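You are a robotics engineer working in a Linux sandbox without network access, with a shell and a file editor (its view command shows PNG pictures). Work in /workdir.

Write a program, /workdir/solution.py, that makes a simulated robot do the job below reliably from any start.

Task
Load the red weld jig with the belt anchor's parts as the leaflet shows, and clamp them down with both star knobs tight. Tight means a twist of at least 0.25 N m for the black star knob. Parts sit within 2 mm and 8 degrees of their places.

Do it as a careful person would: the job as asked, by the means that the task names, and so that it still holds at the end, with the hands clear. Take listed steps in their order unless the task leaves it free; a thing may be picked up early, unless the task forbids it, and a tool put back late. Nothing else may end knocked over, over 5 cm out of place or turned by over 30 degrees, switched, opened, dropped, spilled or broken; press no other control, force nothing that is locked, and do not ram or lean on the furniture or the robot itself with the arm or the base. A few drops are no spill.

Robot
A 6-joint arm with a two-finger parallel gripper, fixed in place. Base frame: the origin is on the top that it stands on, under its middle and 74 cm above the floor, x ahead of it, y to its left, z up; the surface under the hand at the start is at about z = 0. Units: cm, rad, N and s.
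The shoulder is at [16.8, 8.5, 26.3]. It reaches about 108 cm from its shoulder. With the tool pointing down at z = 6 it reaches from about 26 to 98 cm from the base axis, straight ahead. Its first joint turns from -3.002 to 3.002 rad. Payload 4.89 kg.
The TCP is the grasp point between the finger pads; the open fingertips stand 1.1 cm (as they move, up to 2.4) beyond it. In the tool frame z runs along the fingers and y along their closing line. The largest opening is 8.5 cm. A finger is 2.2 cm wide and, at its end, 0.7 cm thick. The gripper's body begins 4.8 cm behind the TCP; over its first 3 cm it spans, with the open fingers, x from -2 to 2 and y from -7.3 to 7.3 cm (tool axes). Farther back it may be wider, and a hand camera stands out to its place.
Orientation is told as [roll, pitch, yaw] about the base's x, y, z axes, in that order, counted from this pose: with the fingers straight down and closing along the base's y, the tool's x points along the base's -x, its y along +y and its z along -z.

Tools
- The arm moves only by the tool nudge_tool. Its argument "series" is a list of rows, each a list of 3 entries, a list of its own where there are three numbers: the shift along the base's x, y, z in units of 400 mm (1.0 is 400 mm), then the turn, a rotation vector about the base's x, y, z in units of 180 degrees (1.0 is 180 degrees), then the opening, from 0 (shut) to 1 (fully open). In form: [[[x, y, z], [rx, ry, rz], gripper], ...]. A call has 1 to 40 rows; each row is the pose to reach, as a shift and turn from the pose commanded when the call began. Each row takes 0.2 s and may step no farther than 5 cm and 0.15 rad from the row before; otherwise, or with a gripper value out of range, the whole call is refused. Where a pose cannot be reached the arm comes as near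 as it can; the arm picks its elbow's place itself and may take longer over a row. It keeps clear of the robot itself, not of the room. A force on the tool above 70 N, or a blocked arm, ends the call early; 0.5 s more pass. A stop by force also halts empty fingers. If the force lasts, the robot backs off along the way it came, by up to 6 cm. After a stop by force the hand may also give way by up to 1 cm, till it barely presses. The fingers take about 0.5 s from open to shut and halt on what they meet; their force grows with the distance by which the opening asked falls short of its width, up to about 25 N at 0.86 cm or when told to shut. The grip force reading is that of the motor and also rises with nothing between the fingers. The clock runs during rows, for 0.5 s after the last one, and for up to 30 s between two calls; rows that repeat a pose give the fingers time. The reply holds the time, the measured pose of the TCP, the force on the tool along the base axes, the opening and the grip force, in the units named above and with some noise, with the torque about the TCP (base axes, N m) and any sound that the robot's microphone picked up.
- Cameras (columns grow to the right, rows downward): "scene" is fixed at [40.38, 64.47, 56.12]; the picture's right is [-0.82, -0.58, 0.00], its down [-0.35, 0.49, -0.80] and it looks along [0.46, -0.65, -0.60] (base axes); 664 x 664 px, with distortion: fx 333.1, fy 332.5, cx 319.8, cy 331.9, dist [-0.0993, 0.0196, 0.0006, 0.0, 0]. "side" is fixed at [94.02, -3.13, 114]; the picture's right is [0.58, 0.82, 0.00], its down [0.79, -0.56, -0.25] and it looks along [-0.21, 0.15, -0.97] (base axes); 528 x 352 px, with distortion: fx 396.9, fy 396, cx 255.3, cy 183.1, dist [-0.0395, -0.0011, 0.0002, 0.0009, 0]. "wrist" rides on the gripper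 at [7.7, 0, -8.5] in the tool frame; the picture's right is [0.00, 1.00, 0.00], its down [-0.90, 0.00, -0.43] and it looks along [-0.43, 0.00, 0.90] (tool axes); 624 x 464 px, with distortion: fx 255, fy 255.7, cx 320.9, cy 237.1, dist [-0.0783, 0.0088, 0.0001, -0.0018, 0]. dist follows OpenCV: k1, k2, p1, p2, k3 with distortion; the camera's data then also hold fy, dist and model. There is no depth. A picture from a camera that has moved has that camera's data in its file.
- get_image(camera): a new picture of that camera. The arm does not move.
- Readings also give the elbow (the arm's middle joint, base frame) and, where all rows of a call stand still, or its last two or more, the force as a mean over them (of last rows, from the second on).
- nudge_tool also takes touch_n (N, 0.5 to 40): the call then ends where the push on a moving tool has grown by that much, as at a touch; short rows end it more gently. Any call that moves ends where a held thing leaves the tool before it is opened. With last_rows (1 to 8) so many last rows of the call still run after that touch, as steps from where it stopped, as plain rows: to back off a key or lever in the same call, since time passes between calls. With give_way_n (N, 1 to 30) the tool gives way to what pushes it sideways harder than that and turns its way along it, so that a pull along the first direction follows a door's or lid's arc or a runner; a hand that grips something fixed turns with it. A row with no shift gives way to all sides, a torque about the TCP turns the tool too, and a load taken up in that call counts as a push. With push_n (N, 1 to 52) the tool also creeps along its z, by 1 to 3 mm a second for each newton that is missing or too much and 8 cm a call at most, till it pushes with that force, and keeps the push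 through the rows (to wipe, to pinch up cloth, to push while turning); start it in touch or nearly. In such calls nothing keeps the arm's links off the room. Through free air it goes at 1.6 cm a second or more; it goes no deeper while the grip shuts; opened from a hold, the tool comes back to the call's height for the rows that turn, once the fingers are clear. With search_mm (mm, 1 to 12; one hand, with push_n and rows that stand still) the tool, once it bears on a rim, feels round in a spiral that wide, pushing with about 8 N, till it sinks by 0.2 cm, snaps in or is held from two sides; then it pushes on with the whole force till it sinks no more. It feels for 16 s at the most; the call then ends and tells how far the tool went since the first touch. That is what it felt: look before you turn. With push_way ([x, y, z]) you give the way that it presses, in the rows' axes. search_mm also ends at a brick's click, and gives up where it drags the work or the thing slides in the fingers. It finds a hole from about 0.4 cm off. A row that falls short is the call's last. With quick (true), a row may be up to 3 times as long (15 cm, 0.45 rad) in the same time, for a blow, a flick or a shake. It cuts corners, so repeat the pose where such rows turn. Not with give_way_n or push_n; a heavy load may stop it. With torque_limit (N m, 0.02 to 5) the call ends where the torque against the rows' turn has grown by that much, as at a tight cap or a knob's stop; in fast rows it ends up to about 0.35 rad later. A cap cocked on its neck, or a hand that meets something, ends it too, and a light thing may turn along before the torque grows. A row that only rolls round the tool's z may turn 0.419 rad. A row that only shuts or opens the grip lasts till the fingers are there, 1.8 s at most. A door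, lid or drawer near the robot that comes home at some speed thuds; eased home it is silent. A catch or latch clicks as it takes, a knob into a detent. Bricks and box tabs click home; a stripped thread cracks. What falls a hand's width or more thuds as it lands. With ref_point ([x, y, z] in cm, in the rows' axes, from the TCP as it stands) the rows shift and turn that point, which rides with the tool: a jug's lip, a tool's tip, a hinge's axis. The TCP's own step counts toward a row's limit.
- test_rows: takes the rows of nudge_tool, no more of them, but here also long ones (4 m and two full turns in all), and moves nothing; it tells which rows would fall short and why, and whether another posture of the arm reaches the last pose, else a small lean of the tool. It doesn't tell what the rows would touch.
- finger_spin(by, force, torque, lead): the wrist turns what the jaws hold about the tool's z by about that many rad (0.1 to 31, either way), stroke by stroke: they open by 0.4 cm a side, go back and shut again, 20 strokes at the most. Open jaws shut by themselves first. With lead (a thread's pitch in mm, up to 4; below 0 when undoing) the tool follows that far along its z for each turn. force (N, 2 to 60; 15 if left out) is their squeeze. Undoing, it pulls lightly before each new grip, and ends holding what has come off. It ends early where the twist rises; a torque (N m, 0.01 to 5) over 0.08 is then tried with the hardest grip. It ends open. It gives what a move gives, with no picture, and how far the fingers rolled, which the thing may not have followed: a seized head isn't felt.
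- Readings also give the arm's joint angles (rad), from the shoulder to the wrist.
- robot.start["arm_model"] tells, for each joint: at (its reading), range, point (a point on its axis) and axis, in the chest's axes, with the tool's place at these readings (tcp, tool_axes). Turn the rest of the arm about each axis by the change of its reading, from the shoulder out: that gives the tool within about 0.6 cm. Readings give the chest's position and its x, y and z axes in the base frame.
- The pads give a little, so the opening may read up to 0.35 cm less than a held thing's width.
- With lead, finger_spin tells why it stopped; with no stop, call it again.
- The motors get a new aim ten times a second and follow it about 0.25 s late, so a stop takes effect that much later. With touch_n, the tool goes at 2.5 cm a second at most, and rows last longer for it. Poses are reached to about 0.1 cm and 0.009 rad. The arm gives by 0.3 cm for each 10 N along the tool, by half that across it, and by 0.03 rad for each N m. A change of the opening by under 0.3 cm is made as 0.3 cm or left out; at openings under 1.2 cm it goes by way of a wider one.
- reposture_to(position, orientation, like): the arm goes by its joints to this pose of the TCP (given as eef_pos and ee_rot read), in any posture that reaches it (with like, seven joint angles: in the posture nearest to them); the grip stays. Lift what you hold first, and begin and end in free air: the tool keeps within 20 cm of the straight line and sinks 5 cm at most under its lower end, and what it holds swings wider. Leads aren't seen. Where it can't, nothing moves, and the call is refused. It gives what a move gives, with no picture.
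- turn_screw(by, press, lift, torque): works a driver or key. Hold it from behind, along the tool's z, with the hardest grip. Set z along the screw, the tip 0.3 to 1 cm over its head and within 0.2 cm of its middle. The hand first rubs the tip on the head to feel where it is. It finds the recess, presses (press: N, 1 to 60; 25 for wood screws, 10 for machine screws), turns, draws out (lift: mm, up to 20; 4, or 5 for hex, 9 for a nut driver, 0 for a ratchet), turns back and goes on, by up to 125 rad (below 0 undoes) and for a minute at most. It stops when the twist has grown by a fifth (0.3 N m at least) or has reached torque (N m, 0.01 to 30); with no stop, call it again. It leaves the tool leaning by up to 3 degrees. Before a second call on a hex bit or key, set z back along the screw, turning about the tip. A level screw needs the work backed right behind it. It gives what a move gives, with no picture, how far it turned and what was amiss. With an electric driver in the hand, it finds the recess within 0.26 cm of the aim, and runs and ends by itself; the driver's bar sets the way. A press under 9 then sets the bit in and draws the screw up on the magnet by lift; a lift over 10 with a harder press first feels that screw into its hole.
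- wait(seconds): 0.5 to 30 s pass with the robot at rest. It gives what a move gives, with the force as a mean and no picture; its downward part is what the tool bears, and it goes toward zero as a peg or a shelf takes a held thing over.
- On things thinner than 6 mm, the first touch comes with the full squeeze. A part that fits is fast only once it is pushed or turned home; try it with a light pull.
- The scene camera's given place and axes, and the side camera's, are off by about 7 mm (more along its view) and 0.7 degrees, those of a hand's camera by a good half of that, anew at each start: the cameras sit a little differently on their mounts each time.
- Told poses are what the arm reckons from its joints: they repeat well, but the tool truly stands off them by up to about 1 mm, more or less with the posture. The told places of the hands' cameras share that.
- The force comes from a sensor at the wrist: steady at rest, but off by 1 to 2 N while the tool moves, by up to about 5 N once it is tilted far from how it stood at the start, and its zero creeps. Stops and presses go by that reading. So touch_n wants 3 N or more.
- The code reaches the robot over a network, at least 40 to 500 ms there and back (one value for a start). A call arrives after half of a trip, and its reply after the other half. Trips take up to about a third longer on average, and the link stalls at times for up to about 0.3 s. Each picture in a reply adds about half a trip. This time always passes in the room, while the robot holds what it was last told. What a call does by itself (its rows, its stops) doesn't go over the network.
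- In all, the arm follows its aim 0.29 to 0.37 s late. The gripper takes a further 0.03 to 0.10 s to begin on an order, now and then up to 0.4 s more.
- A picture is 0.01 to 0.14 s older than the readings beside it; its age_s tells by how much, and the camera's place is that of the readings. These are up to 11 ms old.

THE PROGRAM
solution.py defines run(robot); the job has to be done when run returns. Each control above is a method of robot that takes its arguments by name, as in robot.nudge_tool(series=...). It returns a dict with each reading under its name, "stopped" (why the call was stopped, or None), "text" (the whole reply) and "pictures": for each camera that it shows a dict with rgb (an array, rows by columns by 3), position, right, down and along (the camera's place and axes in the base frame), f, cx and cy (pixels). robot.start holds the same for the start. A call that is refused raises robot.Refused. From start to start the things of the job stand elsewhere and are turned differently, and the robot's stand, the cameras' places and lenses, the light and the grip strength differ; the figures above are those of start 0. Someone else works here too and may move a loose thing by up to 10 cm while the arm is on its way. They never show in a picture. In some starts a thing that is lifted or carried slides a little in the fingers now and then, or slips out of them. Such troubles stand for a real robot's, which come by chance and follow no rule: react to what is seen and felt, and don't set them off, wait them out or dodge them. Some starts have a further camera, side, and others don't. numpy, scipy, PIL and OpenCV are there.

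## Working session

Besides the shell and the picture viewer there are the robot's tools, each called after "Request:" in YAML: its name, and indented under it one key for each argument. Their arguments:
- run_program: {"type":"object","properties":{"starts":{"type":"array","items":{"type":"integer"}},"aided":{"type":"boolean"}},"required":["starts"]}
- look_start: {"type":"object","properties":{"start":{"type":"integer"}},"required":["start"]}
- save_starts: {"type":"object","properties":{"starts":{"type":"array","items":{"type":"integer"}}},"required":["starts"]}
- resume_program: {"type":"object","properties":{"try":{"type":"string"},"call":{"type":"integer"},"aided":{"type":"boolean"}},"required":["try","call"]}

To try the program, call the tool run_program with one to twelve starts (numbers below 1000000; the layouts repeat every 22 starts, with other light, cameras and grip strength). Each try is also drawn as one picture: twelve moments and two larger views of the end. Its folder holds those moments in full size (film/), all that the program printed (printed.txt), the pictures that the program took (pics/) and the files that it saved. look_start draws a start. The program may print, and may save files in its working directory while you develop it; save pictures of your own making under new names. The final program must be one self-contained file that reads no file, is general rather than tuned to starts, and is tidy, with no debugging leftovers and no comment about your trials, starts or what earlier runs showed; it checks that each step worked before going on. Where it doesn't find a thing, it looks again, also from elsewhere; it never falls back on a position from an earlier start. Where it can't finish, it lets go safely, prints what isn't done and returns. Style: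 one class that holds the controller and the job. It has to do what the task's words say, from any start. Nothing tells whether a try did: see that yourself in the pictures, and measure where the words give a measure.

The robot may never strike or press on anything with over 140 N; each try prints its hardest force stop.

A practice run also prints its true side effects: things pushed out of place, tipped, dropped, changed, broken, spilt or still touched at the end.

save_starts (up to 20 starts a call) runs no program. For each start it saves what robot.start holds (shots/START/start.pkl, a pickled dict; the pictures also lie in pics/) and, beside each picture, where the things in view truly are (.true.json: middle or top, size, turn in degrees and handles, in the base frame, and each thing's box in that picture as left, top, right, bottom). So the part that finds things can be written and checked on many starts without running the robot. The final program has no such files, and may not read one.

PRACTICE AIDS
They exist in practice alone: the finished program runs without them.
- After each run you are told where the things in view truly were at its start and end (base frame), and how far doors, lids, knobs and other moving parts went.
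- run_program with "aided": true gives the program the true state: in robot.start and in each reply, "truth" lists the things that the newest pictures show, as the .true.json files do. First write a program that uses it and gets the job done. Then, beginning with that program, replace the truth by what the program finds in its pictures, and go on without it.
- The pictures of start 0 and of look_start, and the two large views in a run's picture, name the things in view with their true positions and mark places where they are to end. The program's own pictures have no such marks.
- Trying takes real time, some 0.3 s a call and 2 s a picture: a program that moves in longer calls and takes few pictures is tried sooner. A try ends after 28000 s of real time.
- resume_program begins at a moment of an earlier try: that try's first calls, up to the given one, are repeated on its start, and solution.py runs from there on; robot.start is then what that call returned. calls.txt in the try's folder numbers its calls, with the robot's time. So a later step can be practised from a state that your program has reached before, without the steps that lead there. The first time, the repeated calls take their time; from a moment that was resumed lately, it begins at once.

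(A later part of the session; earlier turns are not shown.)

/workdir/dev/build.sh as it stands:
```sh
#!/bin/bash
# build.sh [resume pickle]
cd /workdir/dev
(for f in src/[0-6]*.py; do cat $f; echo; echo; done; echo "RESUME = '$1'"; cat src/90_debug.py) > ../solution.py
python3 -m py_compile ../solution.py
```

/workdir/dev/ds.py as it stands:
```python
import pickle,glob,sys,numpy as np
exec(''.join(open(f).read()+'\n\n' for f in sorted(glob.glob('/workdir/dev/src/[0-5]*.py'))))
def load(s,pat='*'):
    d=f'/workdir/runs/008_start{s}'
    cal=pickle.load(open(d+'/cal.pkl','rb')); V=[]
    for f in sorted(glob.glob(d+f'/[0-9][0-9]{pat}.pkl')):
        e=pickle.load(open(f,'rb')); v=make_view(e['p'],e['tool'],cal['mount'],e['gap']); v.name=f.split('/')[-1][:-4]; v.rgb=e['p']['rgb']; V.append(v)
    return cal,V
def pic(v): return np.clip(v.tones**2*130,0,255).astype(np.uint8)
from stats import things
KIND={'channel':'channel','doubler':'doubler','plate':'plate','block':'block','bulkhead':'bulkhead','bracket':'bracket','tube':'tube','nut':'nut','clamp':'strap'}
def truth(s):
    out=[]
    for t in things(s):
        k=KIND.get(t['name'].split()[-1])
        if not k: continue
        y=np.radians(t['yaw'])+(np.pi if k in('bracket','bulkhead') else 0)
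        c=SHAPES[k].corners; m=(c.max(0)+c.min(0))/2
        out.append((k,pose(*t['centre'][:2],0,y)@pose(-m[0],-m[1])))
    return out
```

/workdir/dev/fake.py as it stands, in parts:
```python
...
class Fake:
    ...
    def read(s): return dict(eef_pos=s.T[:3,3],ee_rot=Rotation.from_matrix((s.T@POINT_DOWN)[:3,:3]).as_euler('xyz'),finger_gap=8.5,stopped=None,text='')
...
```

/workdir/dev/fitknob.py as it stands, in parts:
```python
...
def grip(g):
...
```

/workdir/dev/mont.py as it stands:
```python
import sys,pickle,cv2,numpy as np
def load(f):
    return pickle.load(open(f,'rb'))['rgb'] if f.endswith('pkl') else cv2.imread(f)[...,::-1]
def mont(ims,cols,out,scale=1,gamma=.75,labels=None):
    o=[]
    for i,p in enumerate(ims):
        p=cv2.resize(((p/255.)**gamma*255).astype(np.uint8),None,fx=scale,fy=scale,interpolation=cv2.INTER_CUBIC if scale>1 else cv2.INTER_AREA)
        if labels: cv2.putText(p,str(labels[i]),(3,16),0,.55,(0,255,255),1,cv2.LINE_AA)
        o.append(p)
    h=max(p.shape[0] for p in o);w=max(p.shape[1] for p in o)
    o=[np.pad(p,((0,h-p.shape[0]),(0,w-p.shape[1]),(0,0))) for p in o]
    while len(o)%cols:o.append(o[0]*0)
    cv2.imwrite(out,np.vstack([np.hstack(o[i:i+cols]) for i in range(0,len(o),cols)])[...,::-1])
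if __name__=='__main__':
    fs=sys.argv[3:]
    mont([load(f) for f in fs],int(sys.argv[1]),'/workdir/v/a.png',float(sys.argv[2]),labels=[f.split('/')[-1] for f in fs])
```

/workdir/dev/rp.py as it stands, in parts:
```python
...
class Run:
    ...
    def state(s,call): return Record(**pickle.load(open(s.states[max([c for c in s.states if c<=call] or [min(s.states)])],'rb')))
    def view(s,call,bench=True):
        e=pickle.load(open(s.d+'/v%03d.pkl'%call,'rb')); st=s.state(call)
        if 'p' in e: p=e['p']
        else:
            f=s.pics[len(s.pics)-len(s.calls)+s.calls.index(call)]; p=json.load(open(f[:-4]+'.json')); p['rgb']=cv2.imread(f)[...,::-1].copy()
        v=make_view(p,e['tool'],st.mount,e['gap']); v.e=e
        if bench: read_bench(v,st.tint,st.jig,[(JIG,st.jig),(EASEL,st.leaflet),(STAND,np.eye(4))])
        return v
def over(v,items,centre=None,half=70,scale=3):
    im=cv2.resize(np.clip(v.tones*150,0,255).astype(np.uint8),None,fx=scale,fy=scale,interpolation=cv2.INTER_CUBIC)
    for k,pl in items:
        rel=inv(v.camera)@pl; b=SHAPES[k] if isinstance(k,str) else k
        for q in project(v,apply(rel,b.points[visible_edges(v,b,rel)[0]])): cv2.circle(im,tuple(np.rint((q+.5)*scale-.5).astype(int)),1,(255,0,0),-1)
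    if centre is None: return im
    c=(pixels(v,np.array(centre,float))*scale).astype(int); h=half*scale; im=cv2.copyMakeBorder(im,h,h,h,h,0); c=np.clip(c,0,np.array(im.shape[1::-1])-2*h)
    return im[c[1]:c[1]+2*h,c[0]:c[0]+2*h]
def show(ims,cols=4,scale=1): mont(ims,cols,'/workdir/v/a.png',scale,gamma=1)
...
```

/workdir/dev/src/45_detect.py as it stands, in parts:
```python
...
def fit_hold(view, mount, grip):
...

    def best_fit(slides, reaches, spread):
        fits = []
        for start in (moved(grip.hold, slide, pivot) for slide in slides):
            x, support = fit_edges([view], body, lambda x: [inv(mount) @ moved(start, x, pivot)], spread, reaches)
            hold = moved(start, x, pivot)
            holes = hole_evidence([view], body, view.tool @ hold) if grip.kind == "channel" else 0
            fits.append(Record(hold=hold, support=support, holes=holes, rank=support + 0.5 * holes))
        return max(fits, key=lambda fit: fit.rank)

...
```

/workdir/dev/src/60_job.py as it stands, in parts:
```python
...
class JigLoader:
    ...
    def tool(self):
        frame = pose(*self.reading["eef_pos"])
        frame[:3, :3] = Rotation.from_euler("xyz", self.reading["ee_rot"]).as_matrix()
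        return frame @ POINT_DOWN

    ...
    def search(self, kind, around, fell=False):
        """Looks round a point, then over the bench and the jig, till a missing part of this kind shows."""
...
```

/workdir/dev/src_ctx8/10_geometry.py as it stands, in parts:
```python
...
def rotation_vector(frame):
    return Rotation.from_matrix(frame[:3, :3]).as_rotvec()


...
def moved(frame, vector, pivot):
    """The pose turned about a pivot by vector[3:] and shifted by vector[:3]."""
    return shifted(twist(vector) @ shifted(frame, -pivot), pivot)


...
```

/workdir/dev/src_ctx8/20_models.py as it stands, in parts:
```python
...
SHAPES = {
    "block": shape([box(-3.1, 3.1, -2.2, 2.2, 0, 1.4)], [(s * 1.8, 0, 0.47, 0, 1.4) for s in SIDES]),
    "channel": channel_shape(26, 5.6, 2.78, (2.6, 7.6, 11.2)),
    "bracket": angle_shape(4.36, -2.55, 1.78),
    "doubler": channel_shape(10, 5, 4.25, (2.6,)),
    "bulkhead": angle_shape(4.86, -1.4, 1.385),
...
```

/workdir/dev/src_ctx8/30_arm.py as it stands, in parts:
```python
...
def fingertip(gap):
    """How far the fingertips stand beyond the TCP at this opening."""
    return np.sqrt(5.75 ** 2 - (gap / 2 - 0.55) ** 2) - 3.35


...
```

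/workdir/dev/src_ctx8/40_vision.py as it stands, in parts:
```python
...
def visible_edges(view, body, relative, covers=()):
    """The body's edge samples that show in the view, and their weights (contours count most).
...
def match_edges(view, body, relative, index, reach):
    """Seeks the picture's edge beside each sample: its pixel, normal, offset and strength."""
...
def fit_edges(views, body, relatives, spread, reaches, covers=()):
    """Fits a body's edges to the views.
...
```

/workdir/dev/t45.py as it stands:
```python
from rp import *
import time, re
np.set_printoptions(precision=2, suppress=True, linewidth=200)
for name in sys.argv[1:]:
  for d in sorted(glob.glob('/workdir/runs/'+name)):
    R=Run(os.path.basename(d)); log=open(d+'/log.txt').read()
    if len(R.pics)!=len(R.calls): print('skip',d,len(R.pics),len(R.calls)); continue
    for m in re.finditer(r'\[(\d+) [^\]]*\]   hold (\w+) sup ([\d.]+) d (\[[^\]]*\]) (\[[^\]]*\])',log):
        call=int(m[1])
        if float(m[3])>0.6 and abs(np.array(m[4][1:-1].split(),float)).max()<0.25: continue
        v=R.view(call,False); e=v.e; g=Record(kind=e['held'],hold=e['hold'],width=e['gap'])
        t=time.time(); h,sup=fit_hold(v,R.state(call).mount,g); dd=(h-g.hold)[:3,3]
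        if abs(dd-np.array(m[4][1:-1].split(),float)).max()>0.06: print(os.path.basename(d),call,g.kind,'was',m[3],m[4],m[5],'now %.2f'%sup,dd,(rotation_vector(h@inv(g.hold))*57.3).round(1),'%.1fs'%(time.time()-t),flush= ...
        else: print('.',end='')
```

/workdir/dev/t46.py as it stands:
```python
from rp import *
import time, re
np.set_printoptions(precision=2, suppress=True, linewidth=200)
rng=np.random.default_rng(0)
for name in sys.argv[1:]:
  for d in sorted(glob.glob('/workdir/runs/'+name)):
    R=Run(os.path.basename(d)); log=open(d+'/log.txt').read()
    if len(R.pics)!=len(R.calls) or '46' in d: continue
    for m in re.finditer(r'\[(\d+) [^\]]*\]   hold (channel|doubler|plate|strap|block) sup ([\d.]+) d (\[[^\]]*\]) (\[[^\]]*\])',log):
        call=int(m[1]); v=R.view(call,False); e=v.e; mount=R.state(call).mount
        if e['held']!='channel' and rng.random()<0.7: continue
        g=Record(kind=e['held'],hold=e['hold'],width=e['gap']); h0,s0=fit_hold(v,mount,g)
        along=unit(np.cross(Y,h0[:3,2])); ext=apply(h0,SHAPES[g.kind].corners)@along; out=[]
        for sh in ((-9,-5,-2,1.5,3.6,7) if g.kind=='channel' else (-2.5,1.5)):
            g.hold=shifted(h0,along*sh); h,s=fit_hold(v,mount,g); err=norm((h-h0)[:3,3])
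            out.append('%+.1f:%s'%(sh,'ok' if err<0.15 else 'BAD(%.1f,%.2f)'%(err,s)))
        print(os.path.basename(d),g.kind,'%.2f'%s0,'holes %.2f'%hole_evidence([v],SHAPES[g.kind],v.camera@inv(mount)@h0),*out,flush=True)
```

View /workdir/v/a.png

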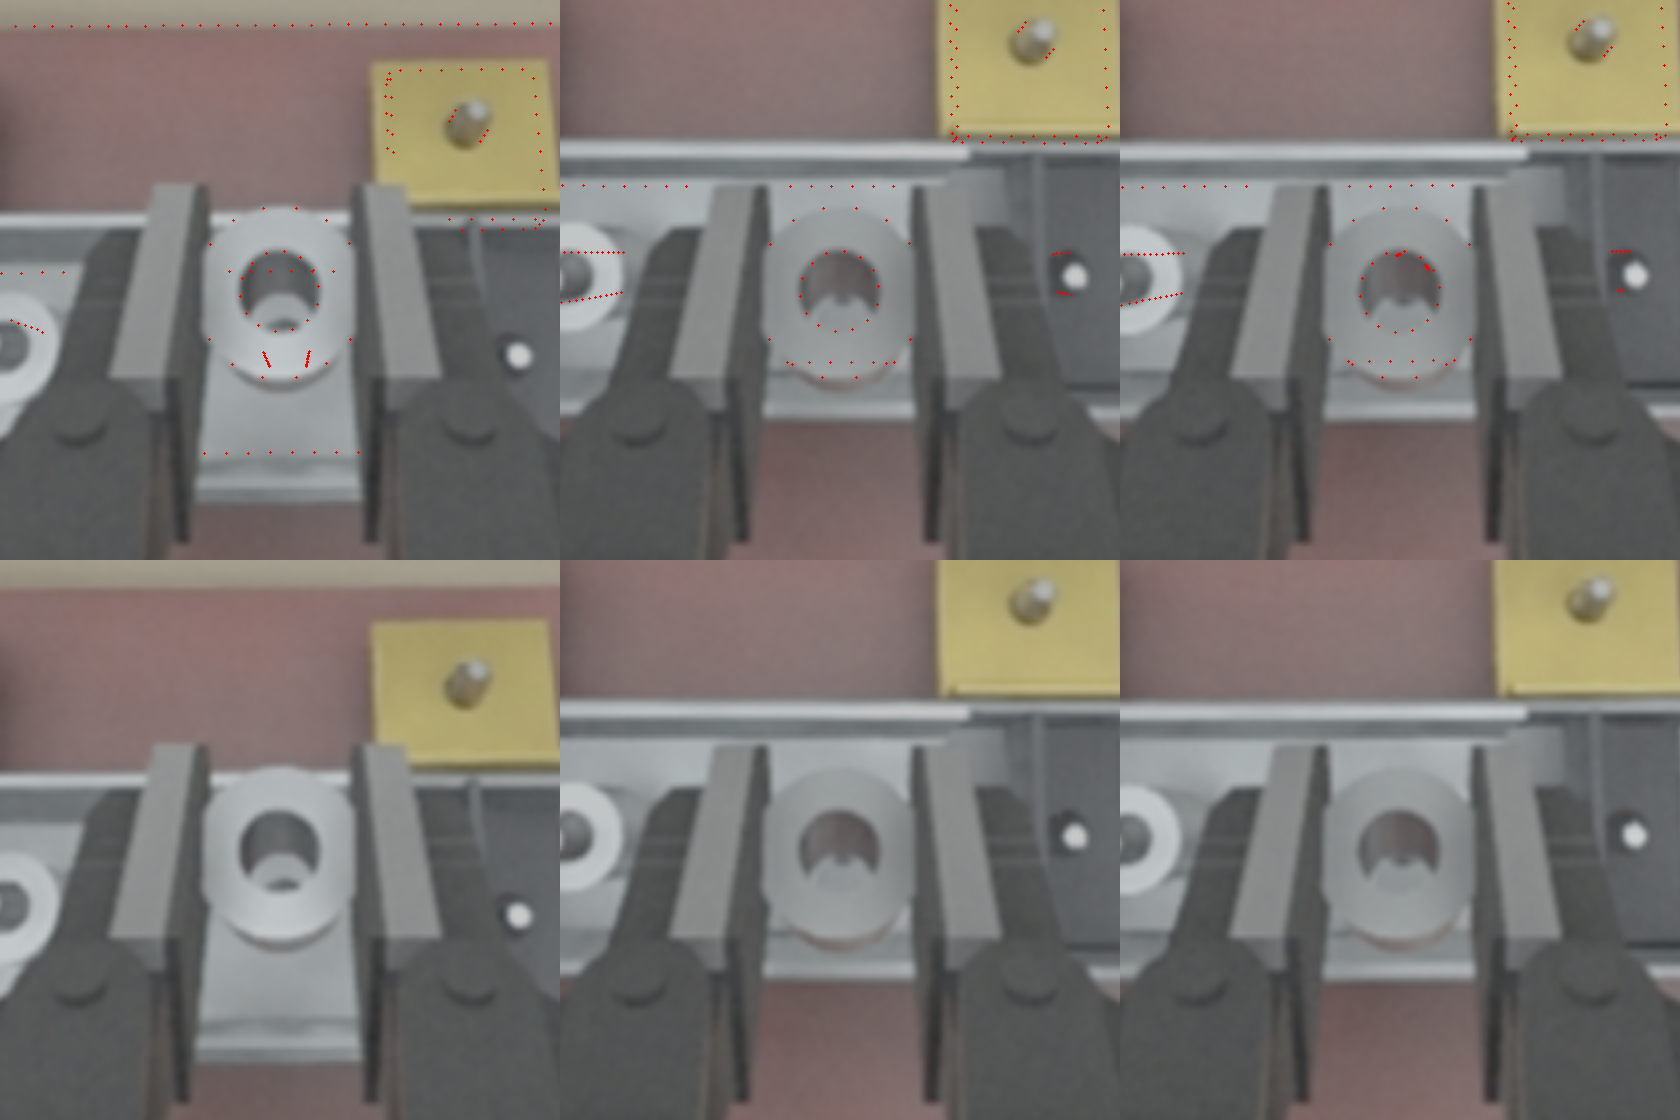

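```bash
cd /workdir/dev; cat > t52.py <<'E'
from rp import *
R=Run('037_start67'); ims=[]
h0=R.view(158).e['hold']; b=SHAPES['tube']
for c in (158,160,184):
    v=R.view(c); st=R.state(c); pivot=np.array([0,0,fingertip(2)-.6])
    for h in (h0,R.view(160).e['hold']):
        x,s=fit_edges([v],b,lambda x:[inv(st.mount)@moved(h,x,pivot)],(0.1, 0.1, 0.025, 0.003, 0.004, 0.005),(4,3,2,2,1.5))
        hh=moved(h,x,pivot); idx,w=visible_edges(v,b,inv(st.mount)@hh); _,_,off,stn=match_edges(v,b,inv(st.mount)@hh,idx,1.5)
        print(c,x.round(3),'%.2f'%s,len(idx),'sum %.1f'%(w*stn*np.exp(-(off/1.1)**2)).sum(),'w %.1f'%w.sum())
        ims.append(over(v,[('tube',v.tool@hh)],(v.tool@hh)[:3,3],45,6))
show(ims[:4],4)
E
python3 t52.py; grep -h "hold tube" ../runs/03[5-7]*/log.txt | awk '{print $7}' | sort | uniq -c | tr '\n' ' '; grep -h "hold " ../runs/03[5-7]*/log.txt | python3 -c "
import sys,re
for l in sys.stdin:
    m=re.search(r'hold (\w+) sup (\S+) d \[(.*?)\] \[(.*?)\]',l)
    if m and (max(abs(float(x)) for x in m[3].split())>.25 or max(abs(float(x)) for x in m[4].split())>2): print(l.strip())"
```

```text
158 [ 0.063 -0.028  0.004 -0.     0.    -0.   ] 0.64 56 sum 32.4 w 51.2
158 [-0.001 -0.002 -0.001 -0.     0.    -0.   ] 0.94 26 sum 19.1 w 20.4
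160 [ 0.047  0.005  0.003 -0.     0.    -0.   ] 0.76 56 sum 38.7 w 51.2
160 [-0.002 -0.011 -0.    -0.     0.    -0.   ] 0.81 26 sum 16.6 w 20.4
184 [ 0.038  0.01   0.002 -0.     0.    -0.001] 0.70 56 sum 36.1 w 51.2
184 [-0.    -0.016 -0.    -0.     0.    -0.   ] 0.80 26 sum 16.3 w 20.4
      1 0.53       1 0.55       1 0.57       1 0.58       1 0.65       1 0.68       1 0.69       3 0.70       1 0.71       1 0.72       3 0.73       3 0.74       2 0.75       4 0.76       4 0.77       5 0.79       1 0.80       8 0.81       3 0.82       2 0.84       1 0.85       1 0.86       2 0.87       3 0.88       2 0.90       1 0.92       1 0.94 [32 t79 r101]   hold block sup 0.85 d [-0.35 -0.02  0.05] [-0.  -1.7 -0.2] gap 4.39
[188 t428 r575]   hold nut sup 0.83 d [0.05 0.09 0.14] [ 0.   2.8 -0. ] gap 1.88
[116 t302 r399]   hold bracket sup 0.71 d [-0.33  0.07  0.3 ] [-0.1 -6.3 -0.1] gap 0.23
[147 t384 r498]   hold bulkhead sup 0.64 d [-0.31  0.11  0.54] [ -0.  -22.5  -0.1] gap 0.23
[60 t168 r213]   hold channel sup 0.69 d [0.09 0.01 0.59] [-0.   0.1  0.1] gap 5.6
[134 t375 r485]   hold bulkhead sup 0.70 d [ 0.16 -0.03  0.52] [-0.  -2.  -0.1] gap 0.23
[165 t466 r609]   hold bulkhead sup 0.60 d [ 0.27 -0.    0.09] [-0.  -1.6 -0.2] gap 0.23
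[315 t867 r1090]   hold nut sup 0.79 d [0.07 0.01 0.03] [-0.   3.9  0. ] gap 1.87
[168 t396 r497]   hold tube sup 0.68 d [0.11 0.04 1.  ] [-0.  0. -0.] gap 1.85
[60 t157 r212]   hold channel sup 0.47 d [ 0.82  0.02 -0.01] [ 0.1  4.1 -0.1] gap 5.6
[134 t326 r404]   hold doubler sup 0.76 d [-0.1  -0.04  0.67] [0.  0.4 0.1] gap 4.99
[106 t239 r379]   hold bracket sup 0.91 d [-0.55 -0.08  0.07] [ 0.  -0.1  0.2] gap 0.24
[376 t884 r1228]   hold knob sup 0.67 d [ 0.04 -0.02  0.29] [ 0.   0.7 -0.1] gap 3.73
[229 t532 r814]   hold nut sup 0.69 d [-0.33  0.04  0.08] [ 0.  -0.  -0.1] gap 1.89
[187 t469 r658]   hold tube sup 0.92 d [ 0.07 -0.11 -0.22] [ 0.  -2.1  0.1] gap 1.96
[158 t398 r572]   hold tube sup 0.94 d [ 0.64 -0.02  0.26] [-0.   9.2 -0. ] gap 1.85
[238 t593 r841]   hold nut sup 0.84 d [-0.04 -0.    0.41] [ 0.   1.1 -0.1] gap 1.88
[282 t692 r971]   hold nut sup 0.79 d [ 0.13  0.02 -0.2 ] [ 0.   5.3 -0. ] gap 1.91
[69 t171 r306]   hold channel sup 0.71 d [0.05 0.1  0.64] [0.1 0.1 0. ] gap 5.6
[152 t382 r556]   hold bulkhead sup 0.81 d [-0.27  0.01  0.  ] [-0.   0.5 -0.1] gap 0.23
```

View /workdir/v/a.png

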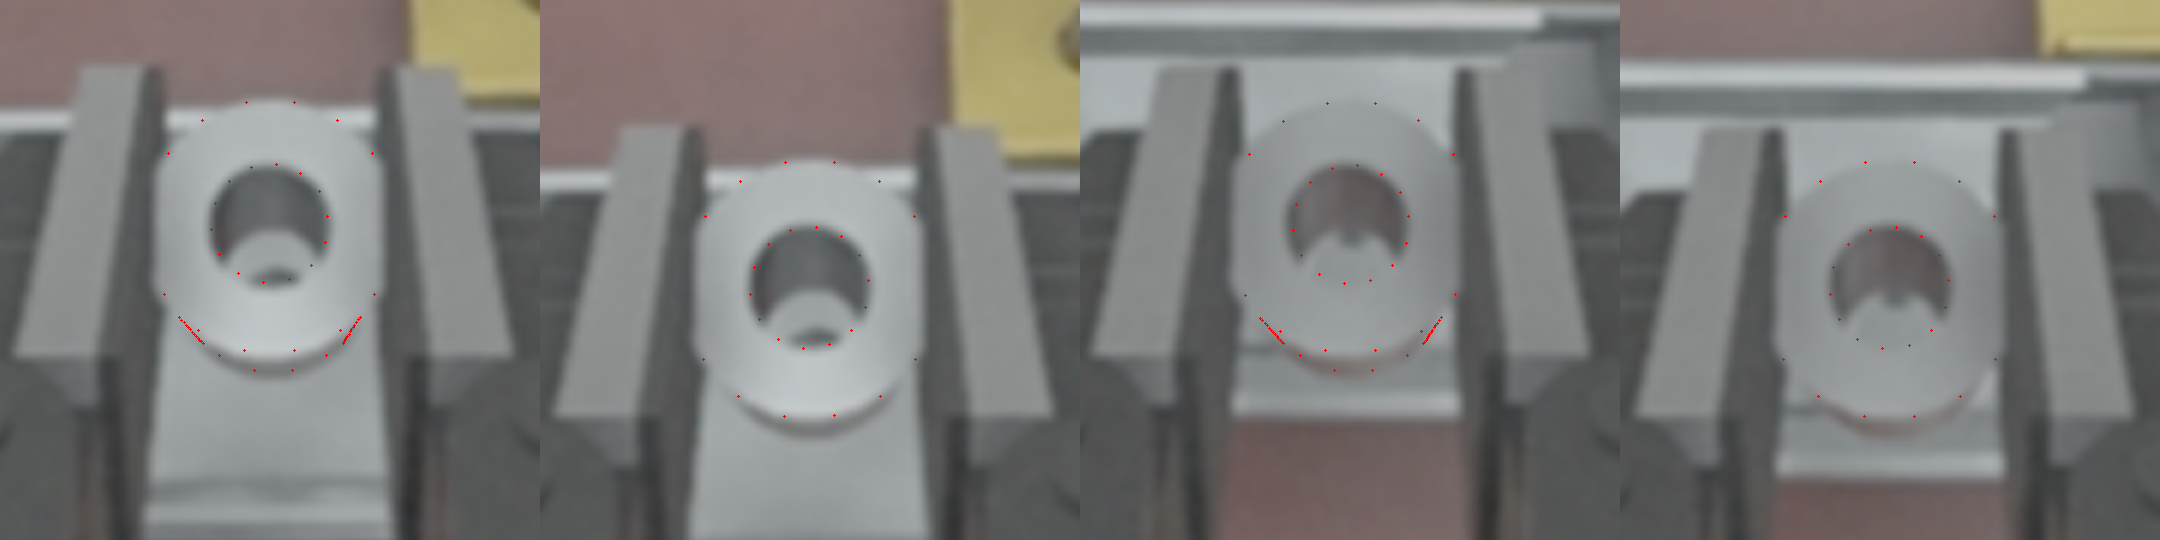

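```bash
cd /workdir/dev; python3 - <<'E'
p='src/45_detect.py'; s=open(p).read()
s=s.replace('''    def best_fit(slides, reaches, spread):
        fits = []
''','''    def shown(hold):
        return visible_edges(view, body, inv(mount) @ hold)[1].sum() + 1

    def best_fit(slides, reaches, spread):
        fits, usual = [], shown(grip.hold)
''')
s=s.replace('''            fits.append(Record(hold=hold, support=support, holes=holes, rank=support + 0.5 * holes))
''','''            rank = support * min(shown(hold) / usual, 1) ** 0.35 + 0.5 * holes
            fits.append(Record(hold=hold, support=support, holes=holes, rank=rank))
''')
open(p,'w').write(s)
E
export OMP_NUM_THREADS=1 OPENBLAS_NUM_THREADS=1; python3 t45.py '037_*' > a.txt 2>&1 & python3 t45.py '036_*' '035_*' > b.txt 2>&1; wait; cat a.txt; echo; cat b.txt;  (python3 t46.py '037_start6[1-5]' > a.txt 2>&1 &  python3 t46.py '037_start6[6-9]' > b.txt 2>&1; wait); cat a.txt b.txt
```

```text
037_start61 106 bracket was 0.91 [-0.55 -0.08  0.07] [ 0.  -0.1  0.2] now 0.86 [-0.16  0.06 -0.5 ] [-0.  -8.9 -0.3] 0.5s
...037_start62 229 nut was 0.69 [-0.33  0.04  0.08] [ 0.  -0.  -0.1] now 0.71 [-0.15  0.04 -0.11] [ 0.   1.6 -0. ] 0.3s
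...037_start67 158 tube was 0.94 [ 0.64 -0.02  0.26] [-0.   9.2 -0. ] now 0.94 [ 0.25 -0.03 -0.03] [ 0.   2.1 -0. ] 0.1s
.............
....036_start46 60 channel was 0.47 [ 0.82  0.02 -0.01] [ 0.1  4.1 -0.1] now 0.72 [-7.82  0.04  0.62] [ 0.1  4.  -0. ] 3.5s
036_start46 62 channel was 0.48 [-0.01 -0.    0.  ] [ 0.   0.1 -0. ] now 0.75 [-8.63  0.01  0.67] [0.1 0.2 0. ] 3.4s
036_start46 86 channel was 0.43 [-0.01 -0.    0.  ] [0.  0.1 0.1] now 0.74 [-8.6   0.01  0.76] [ 0.1  0.9 -0. ] 3.7s
..............................037_start61 channel 0.70 holes 0.29 -9.0:ok -5.0:ok -2.0:ok +1.5:ok +3.6:ok +7.0:ok
037_start61 strap 0.92 holes 0.39 -2.5:ok +1.5:ok
037_start61 strap 0.88 holes 0.40 -2.5:ok +1.5:ok
037_start62 block 0.79 holes 0.32 -2.5:ok +1.5:ok
037_start62 channel 0.61 holes 0.23 -9.0:ok -5.0:ok -2.0:ok +1.5:ok +3.6:ok +7.0:ok
037_start62 plate 0.62 holes 0.34 -2.5:ok +1.5:ok
037_start62 strap 0.87 holes 0.36 -2.5:ok +1.5:ok
037_start65 block 0.83 holes 0.21 -2.5:ok +1.5:ok
037_start65 channel 0.72 holes 0.32 -9.0:ok -5.0:ok -2.0:ok +1.5:ok +3.6:ok +7.0:ok
037_start65 doubler 0.75 holes 0.44 -2.5:ok +1.5:ok
037_start65 strap 0.84 holes 0.29 -2.5:ok +1.5:ok
037_start66 channel 0.70 holes 0.37 -9.0:ok -5.0:ok -2.0:ok +1.5:ok +3.6:ok +7.0:ok
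037_start66 strap 0.93 holes 0.46 -2.5:ok +1.5:ok
037_start66 strap 0.91 holes 0.39 -2.5:ok +1.5:ok
037_start67 block 0.79 holes 0.20 -2.5:ok +1.5:ok
037_start67 channel 0.74 holes 0.34 -9.0:ok -5.0:ok -2.0:ok +1.5:ok +3.6:ok +7.0:ok
037_start67 plate 0.65 holes 0.26 -2.5:ok +1.5:ok
037_start67 strap 0.82 holes 0.43 -2.5:ok +1.5:ok
037_start68 block 0.78 holes 0.36 -2.5:ok +1.5:ok
037_start68 channel 0.71 holes 0.35 -9.0:ok -5.0:ok -2.0:ok +1.5:ok +3.6:ok +7.0:ok
037_start68 channel 0.70 holes 0.33 -9.0:ok -5.0:ok -2.0:ok +1.5:ok +3.6:ok +7.0:ok
037_start68 doubler 0.72 holes 0.43 -2.5:ok +1.5:ok
037_start68 strap 0.91 holes 0.44 -2.5:ok +1.5:ok
037_start69 channel 0.64 holes 0.27 -9.0:ok -5.0:ok -2.0:ok +1.5:ok +3.6:ok +7.0:ok
```

```bash
cd /workdir/dev; cat > t53.py <<'E'
from rp import *
for name,c,n in (('037_start61',106,108),('037_start62',229,None),('037_start67',158,160)):
    R=Run(name); v=R.view(c,False); e=v.e; mount=R.state(c).mount; b=SHAPES[e['held']]; pivot=np.array([0,0,fingertip(e['gap'])-.6])
    shown=lambda h: visible_edges(v,b,inv(mount)@h)[1].sum()
    print(name,e['held'],'usual',shown(e['hold'])); out=[]
    for x,z,p in product((-0.35, 0, 0.35), (0, 0.4), (-0.15, 0, 0.15)):
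        st=moved(e['hold'],(x,0,z,0,p,0),pivot); xx,s=fit_edges([v],b,lambda x:[inv(mount)@moved(st,x,pivot)],(0.3, 0.15, 0.3, 0.005, 0.1, 0.02),(6, 4, 3, 2, 2, 1.5)); h=moved(st,xx,pivot)
        out.append((round(s,2),round(shown(h),1),(h-e['hold'])[:3,3].round(2).tolist(),round(57.3*rotation_vector(h@inv(e['hold']))[1],1)))
    for o in sorted(out,reverse=True)[:7]: print('  ',*o)
E
python3 t53.py; grep -A8 "^\[106 " ../runs/037_start61/log.txt | cut -c1-200;  grep -A8 "^\[229 " ../runs/037_start62/log.txt | cut -c1-200
```

```text
037_start61 bracket usual 48.400000000000006
   0.9 31.6 [-0.27, 0.04, -0.36] -3.7
   0.89 27.0 [-0.4, -0.01, -0.17] -0.8
   0.88 34.2 [-0.25, 0.04, -0.38] -6.4
   0.88 29.6 [-0.57, -0.1, 0.1] -1.9
   0.86 43.2 [-0.16, 0.06, -0.5] -8.9
   0.77 38.2 [-0.36, 0.01, -0.2] -8.9
   0.74 35.2 [-0.47, -0.02, -0.04] -6.7
037_start62 nut usual 34.2
   0.71 34.2 [-0.15, 0.04, -0.11] 1.6
   0.69 36.2 [-0.33, 0.04, 0.08] -0.0
   0.67 38.2 [-0.47, 0.05, 0.25] -1.3
   0.65 35.2 [-0.18, 0.04, -0.06] 3.1
   0.65 34.2 [-0.06, 0.03, -0.19] 3.9
   0.62 37.2 [-0.4, 0.05, 0.11] -5.0
   0.57 39.2 [-0.54, 0.05, 0.28] -6.6
037_start67 tube usual 51.199999999999996
   0.94 50.0 [0.25, -0.03, -0.03] 2.1
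   0.94 20.4 [0.64, -0.02, 0.26] 9.2
   0.93 50.6 [0.15, -0.03, 0.08] 1.9
   0.89 50.6 [0.03, -0.03, 0.2] 1.8
   0.89 20.4 [0.46, -0.02, 0.32] 7.8
   0.85 51.2 [-0.03, -0.05, 0.23] 1.3
   0.78 50.6 [-0.23, -0.03, 0.48] 1.8
[106 t239 r379]   hold bracket sup 0.91 d [-0.55 -0.08  0.07] [ 0.  -0.1  0.2] gap 0.24
[108 t241 r384]   hold bracket sup 0.90 d [ 0.   -0.01 -0.  ] [ 0. -0. -0.] gap 0.24
[108 t241 r384]   jig [ 0.03  0.   -0.  ] [ 0.  0. -0.]
[110 t242 r393]   guarded end F [-0.7, -0.4, -0.9] gap 0.24
[110 t249 r393]   lower True calls 1 left -0.07 aside [0.02 0.1 ]
[110 t249 r393]   let go at [7.03 5.48 2.92] [-0.2  0.1 -0.1] F [-0.7, -0.4, -0.9] gap 1.4
[113 t252 r397]   jig [0.03 0.   0.  ] [0. 0. 0.]
[113 t252 r397]   seat bracket [ 0.01 -0.04  0.01] yaw 1.1 sup 0.87
[113 t252 r397] LOAD 5 doubler
[229 t532 r814]   hold nut sup 0.69 d [-0.33  0.04  0.08] [ 0.  -0.  -0.1] gap 1.89
[229 t532 r814]   jig [ 0.04 -0.08 -0.01] [0. 0. 0.]
[231 t534 r824]   ! nudge_tool eef_pos: [67.04, -10.22, 7.05] ft_force: [-0.6, -0.3, -1.1] ft_torque: [-0.06, -0.05, -0.02] finger_gap: 1.89 finger_force: 43.8 stopped in row 24: TOUCH
[232 t539 r828]   guarded end F [-0.1, 0.2, -0.2] gap 1.89
[232 t542 r828]   lower True calls 2 left -0.06 aside [-0.01 -0.13]
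[232 t542 r828]   let go at [7.04 5.2  3.18] [ -0.4  -0.4 179.8] F [-0.1, 0.2, -0.2] gap 3.1
[235 t546 r833]   jig [ 0.05 -0.08 -0.03] [0. 0. 0.]
[235 t546 r833]   seat nut [ 0.01  0.04 -0.03] yaw -0.2 sup 0.79
[235 t546 r833] LOAD 14 plate
[235 t546 r833]  pick plate [95.69  0.09] lean 0 w 5.0 skew 0.0 gap 6.8 cost 0.4 lee 5.0 direct
```

```bash
cd /workdir/dev; sed -i 's|rank = support \* min(shown(hold) / usual, 1) \*\* 0.35 + 0.5 \* holes|rank = support * min(1.8 * shown(hold) / usual, 1) + 0.5 * holes|' src/45_detect.py
export OMP_NUM_THREADS=1 OPENBLAS_NUM_THREADS=1; python3 t45.py '037_*' > a.txt 2>&1 & python3 t45.py '036_*' '035_*' > b.txt 2>&1; wait; cat a.txt; echo; cat b.txt; grep -h "lower.*calls" ../runs/03[5-7]*/log.txt | awk '{print $5,$7}' | sort | uniq -c; for f in ../runs/03[5-7]*/log.txt; do sed -n '/LOAD 17/,$p' $f | grep "lower" | awk '{printf "%s ",$7}'; done
```

```text
....037_start62 229 nut was 0.69 [-0.33  0.04  0.08] [ 0.  -0.  -0.1] now 0.71 [-0.15  0.04 -0.11] [ 0.   1.6 -0. ] 0.3s
...037_start67 158 tube was 0.94 [ 0.64 -0.02  0.26] [-0.   9.2 -0. ] now 0.94 [ 0.25 -0.03 -0.03] [ 0.   2.1 -0. ] 0.3s
.............
....036_start46 60 channel was 0.47 [ 0.82  0.02 -0.01] [ 0.1  4.1 -0.1] now 0.72 [-7.82  0.04  0.62] [ 0.1  4.  -0. ] 4.5s
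036_start46 62 channel was 0.48 [-0.01 -0.    0.  ] [ 0.   0.1 -0. ] now 0.75 [-8.63  0.01  0.67] [0.1 0.2 0. ] 3.0s
036_start46 86 channel was 0.43 [-0.01 -0.    0.  ] [0.  0.1 0.1] now 0.74 [-8.6   0.01  0.76] [ 0.1  0.9 -0. ] 3.6s
..............................      1 False 10
      4 False 20
    466 True 1
     23 True 2
     13 True 3
     13 True 4
      2 True 5
      2 True 6
      1 True 9
1 1 1 1 2 1 1 1 1 1 1 1 1 1 1 1 1 1 1 1 3 1 1 1 1 2 6 2 1 3 1 2 1 1 1 2 1 1 1 1 1 9 1 1 1 1 1 1 1 1 1 1 1 1 
```

View /workdir/runs/037_start65/o337_hold.jpg

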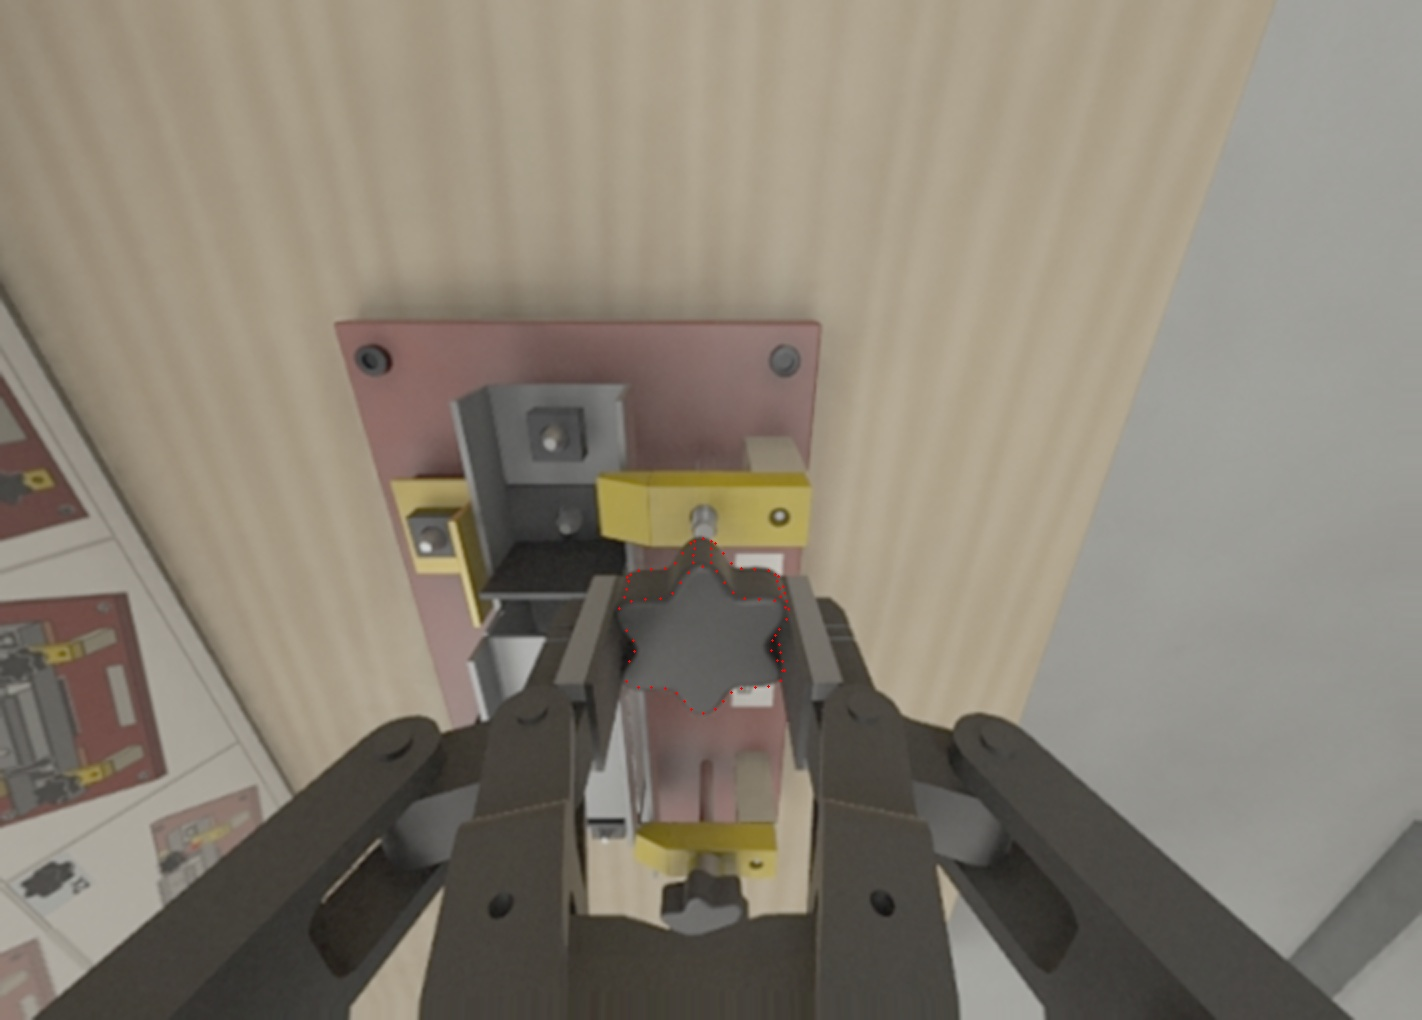

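```bash
cd /workdir/dev; ./build.sh; python3 plan2.py 0 12
```

```text
0 46s block r81 c2.2 lean0 w6.2 PARK0.0; bracket r101 c7.0 lean38 w0.2; nut r50 c3.5 lean0 w1.9 PARK-0.6; knob r95 c3.6 lean38 w3.7 PARK0.0
12 25s block r57 c2.2 lean0 w6.2 PARK0.0; plate r100 c6.6 lean52 w0.2 PARK-1.0; knob r95 c2.6 lean9 w3.7 PARK0.0
```

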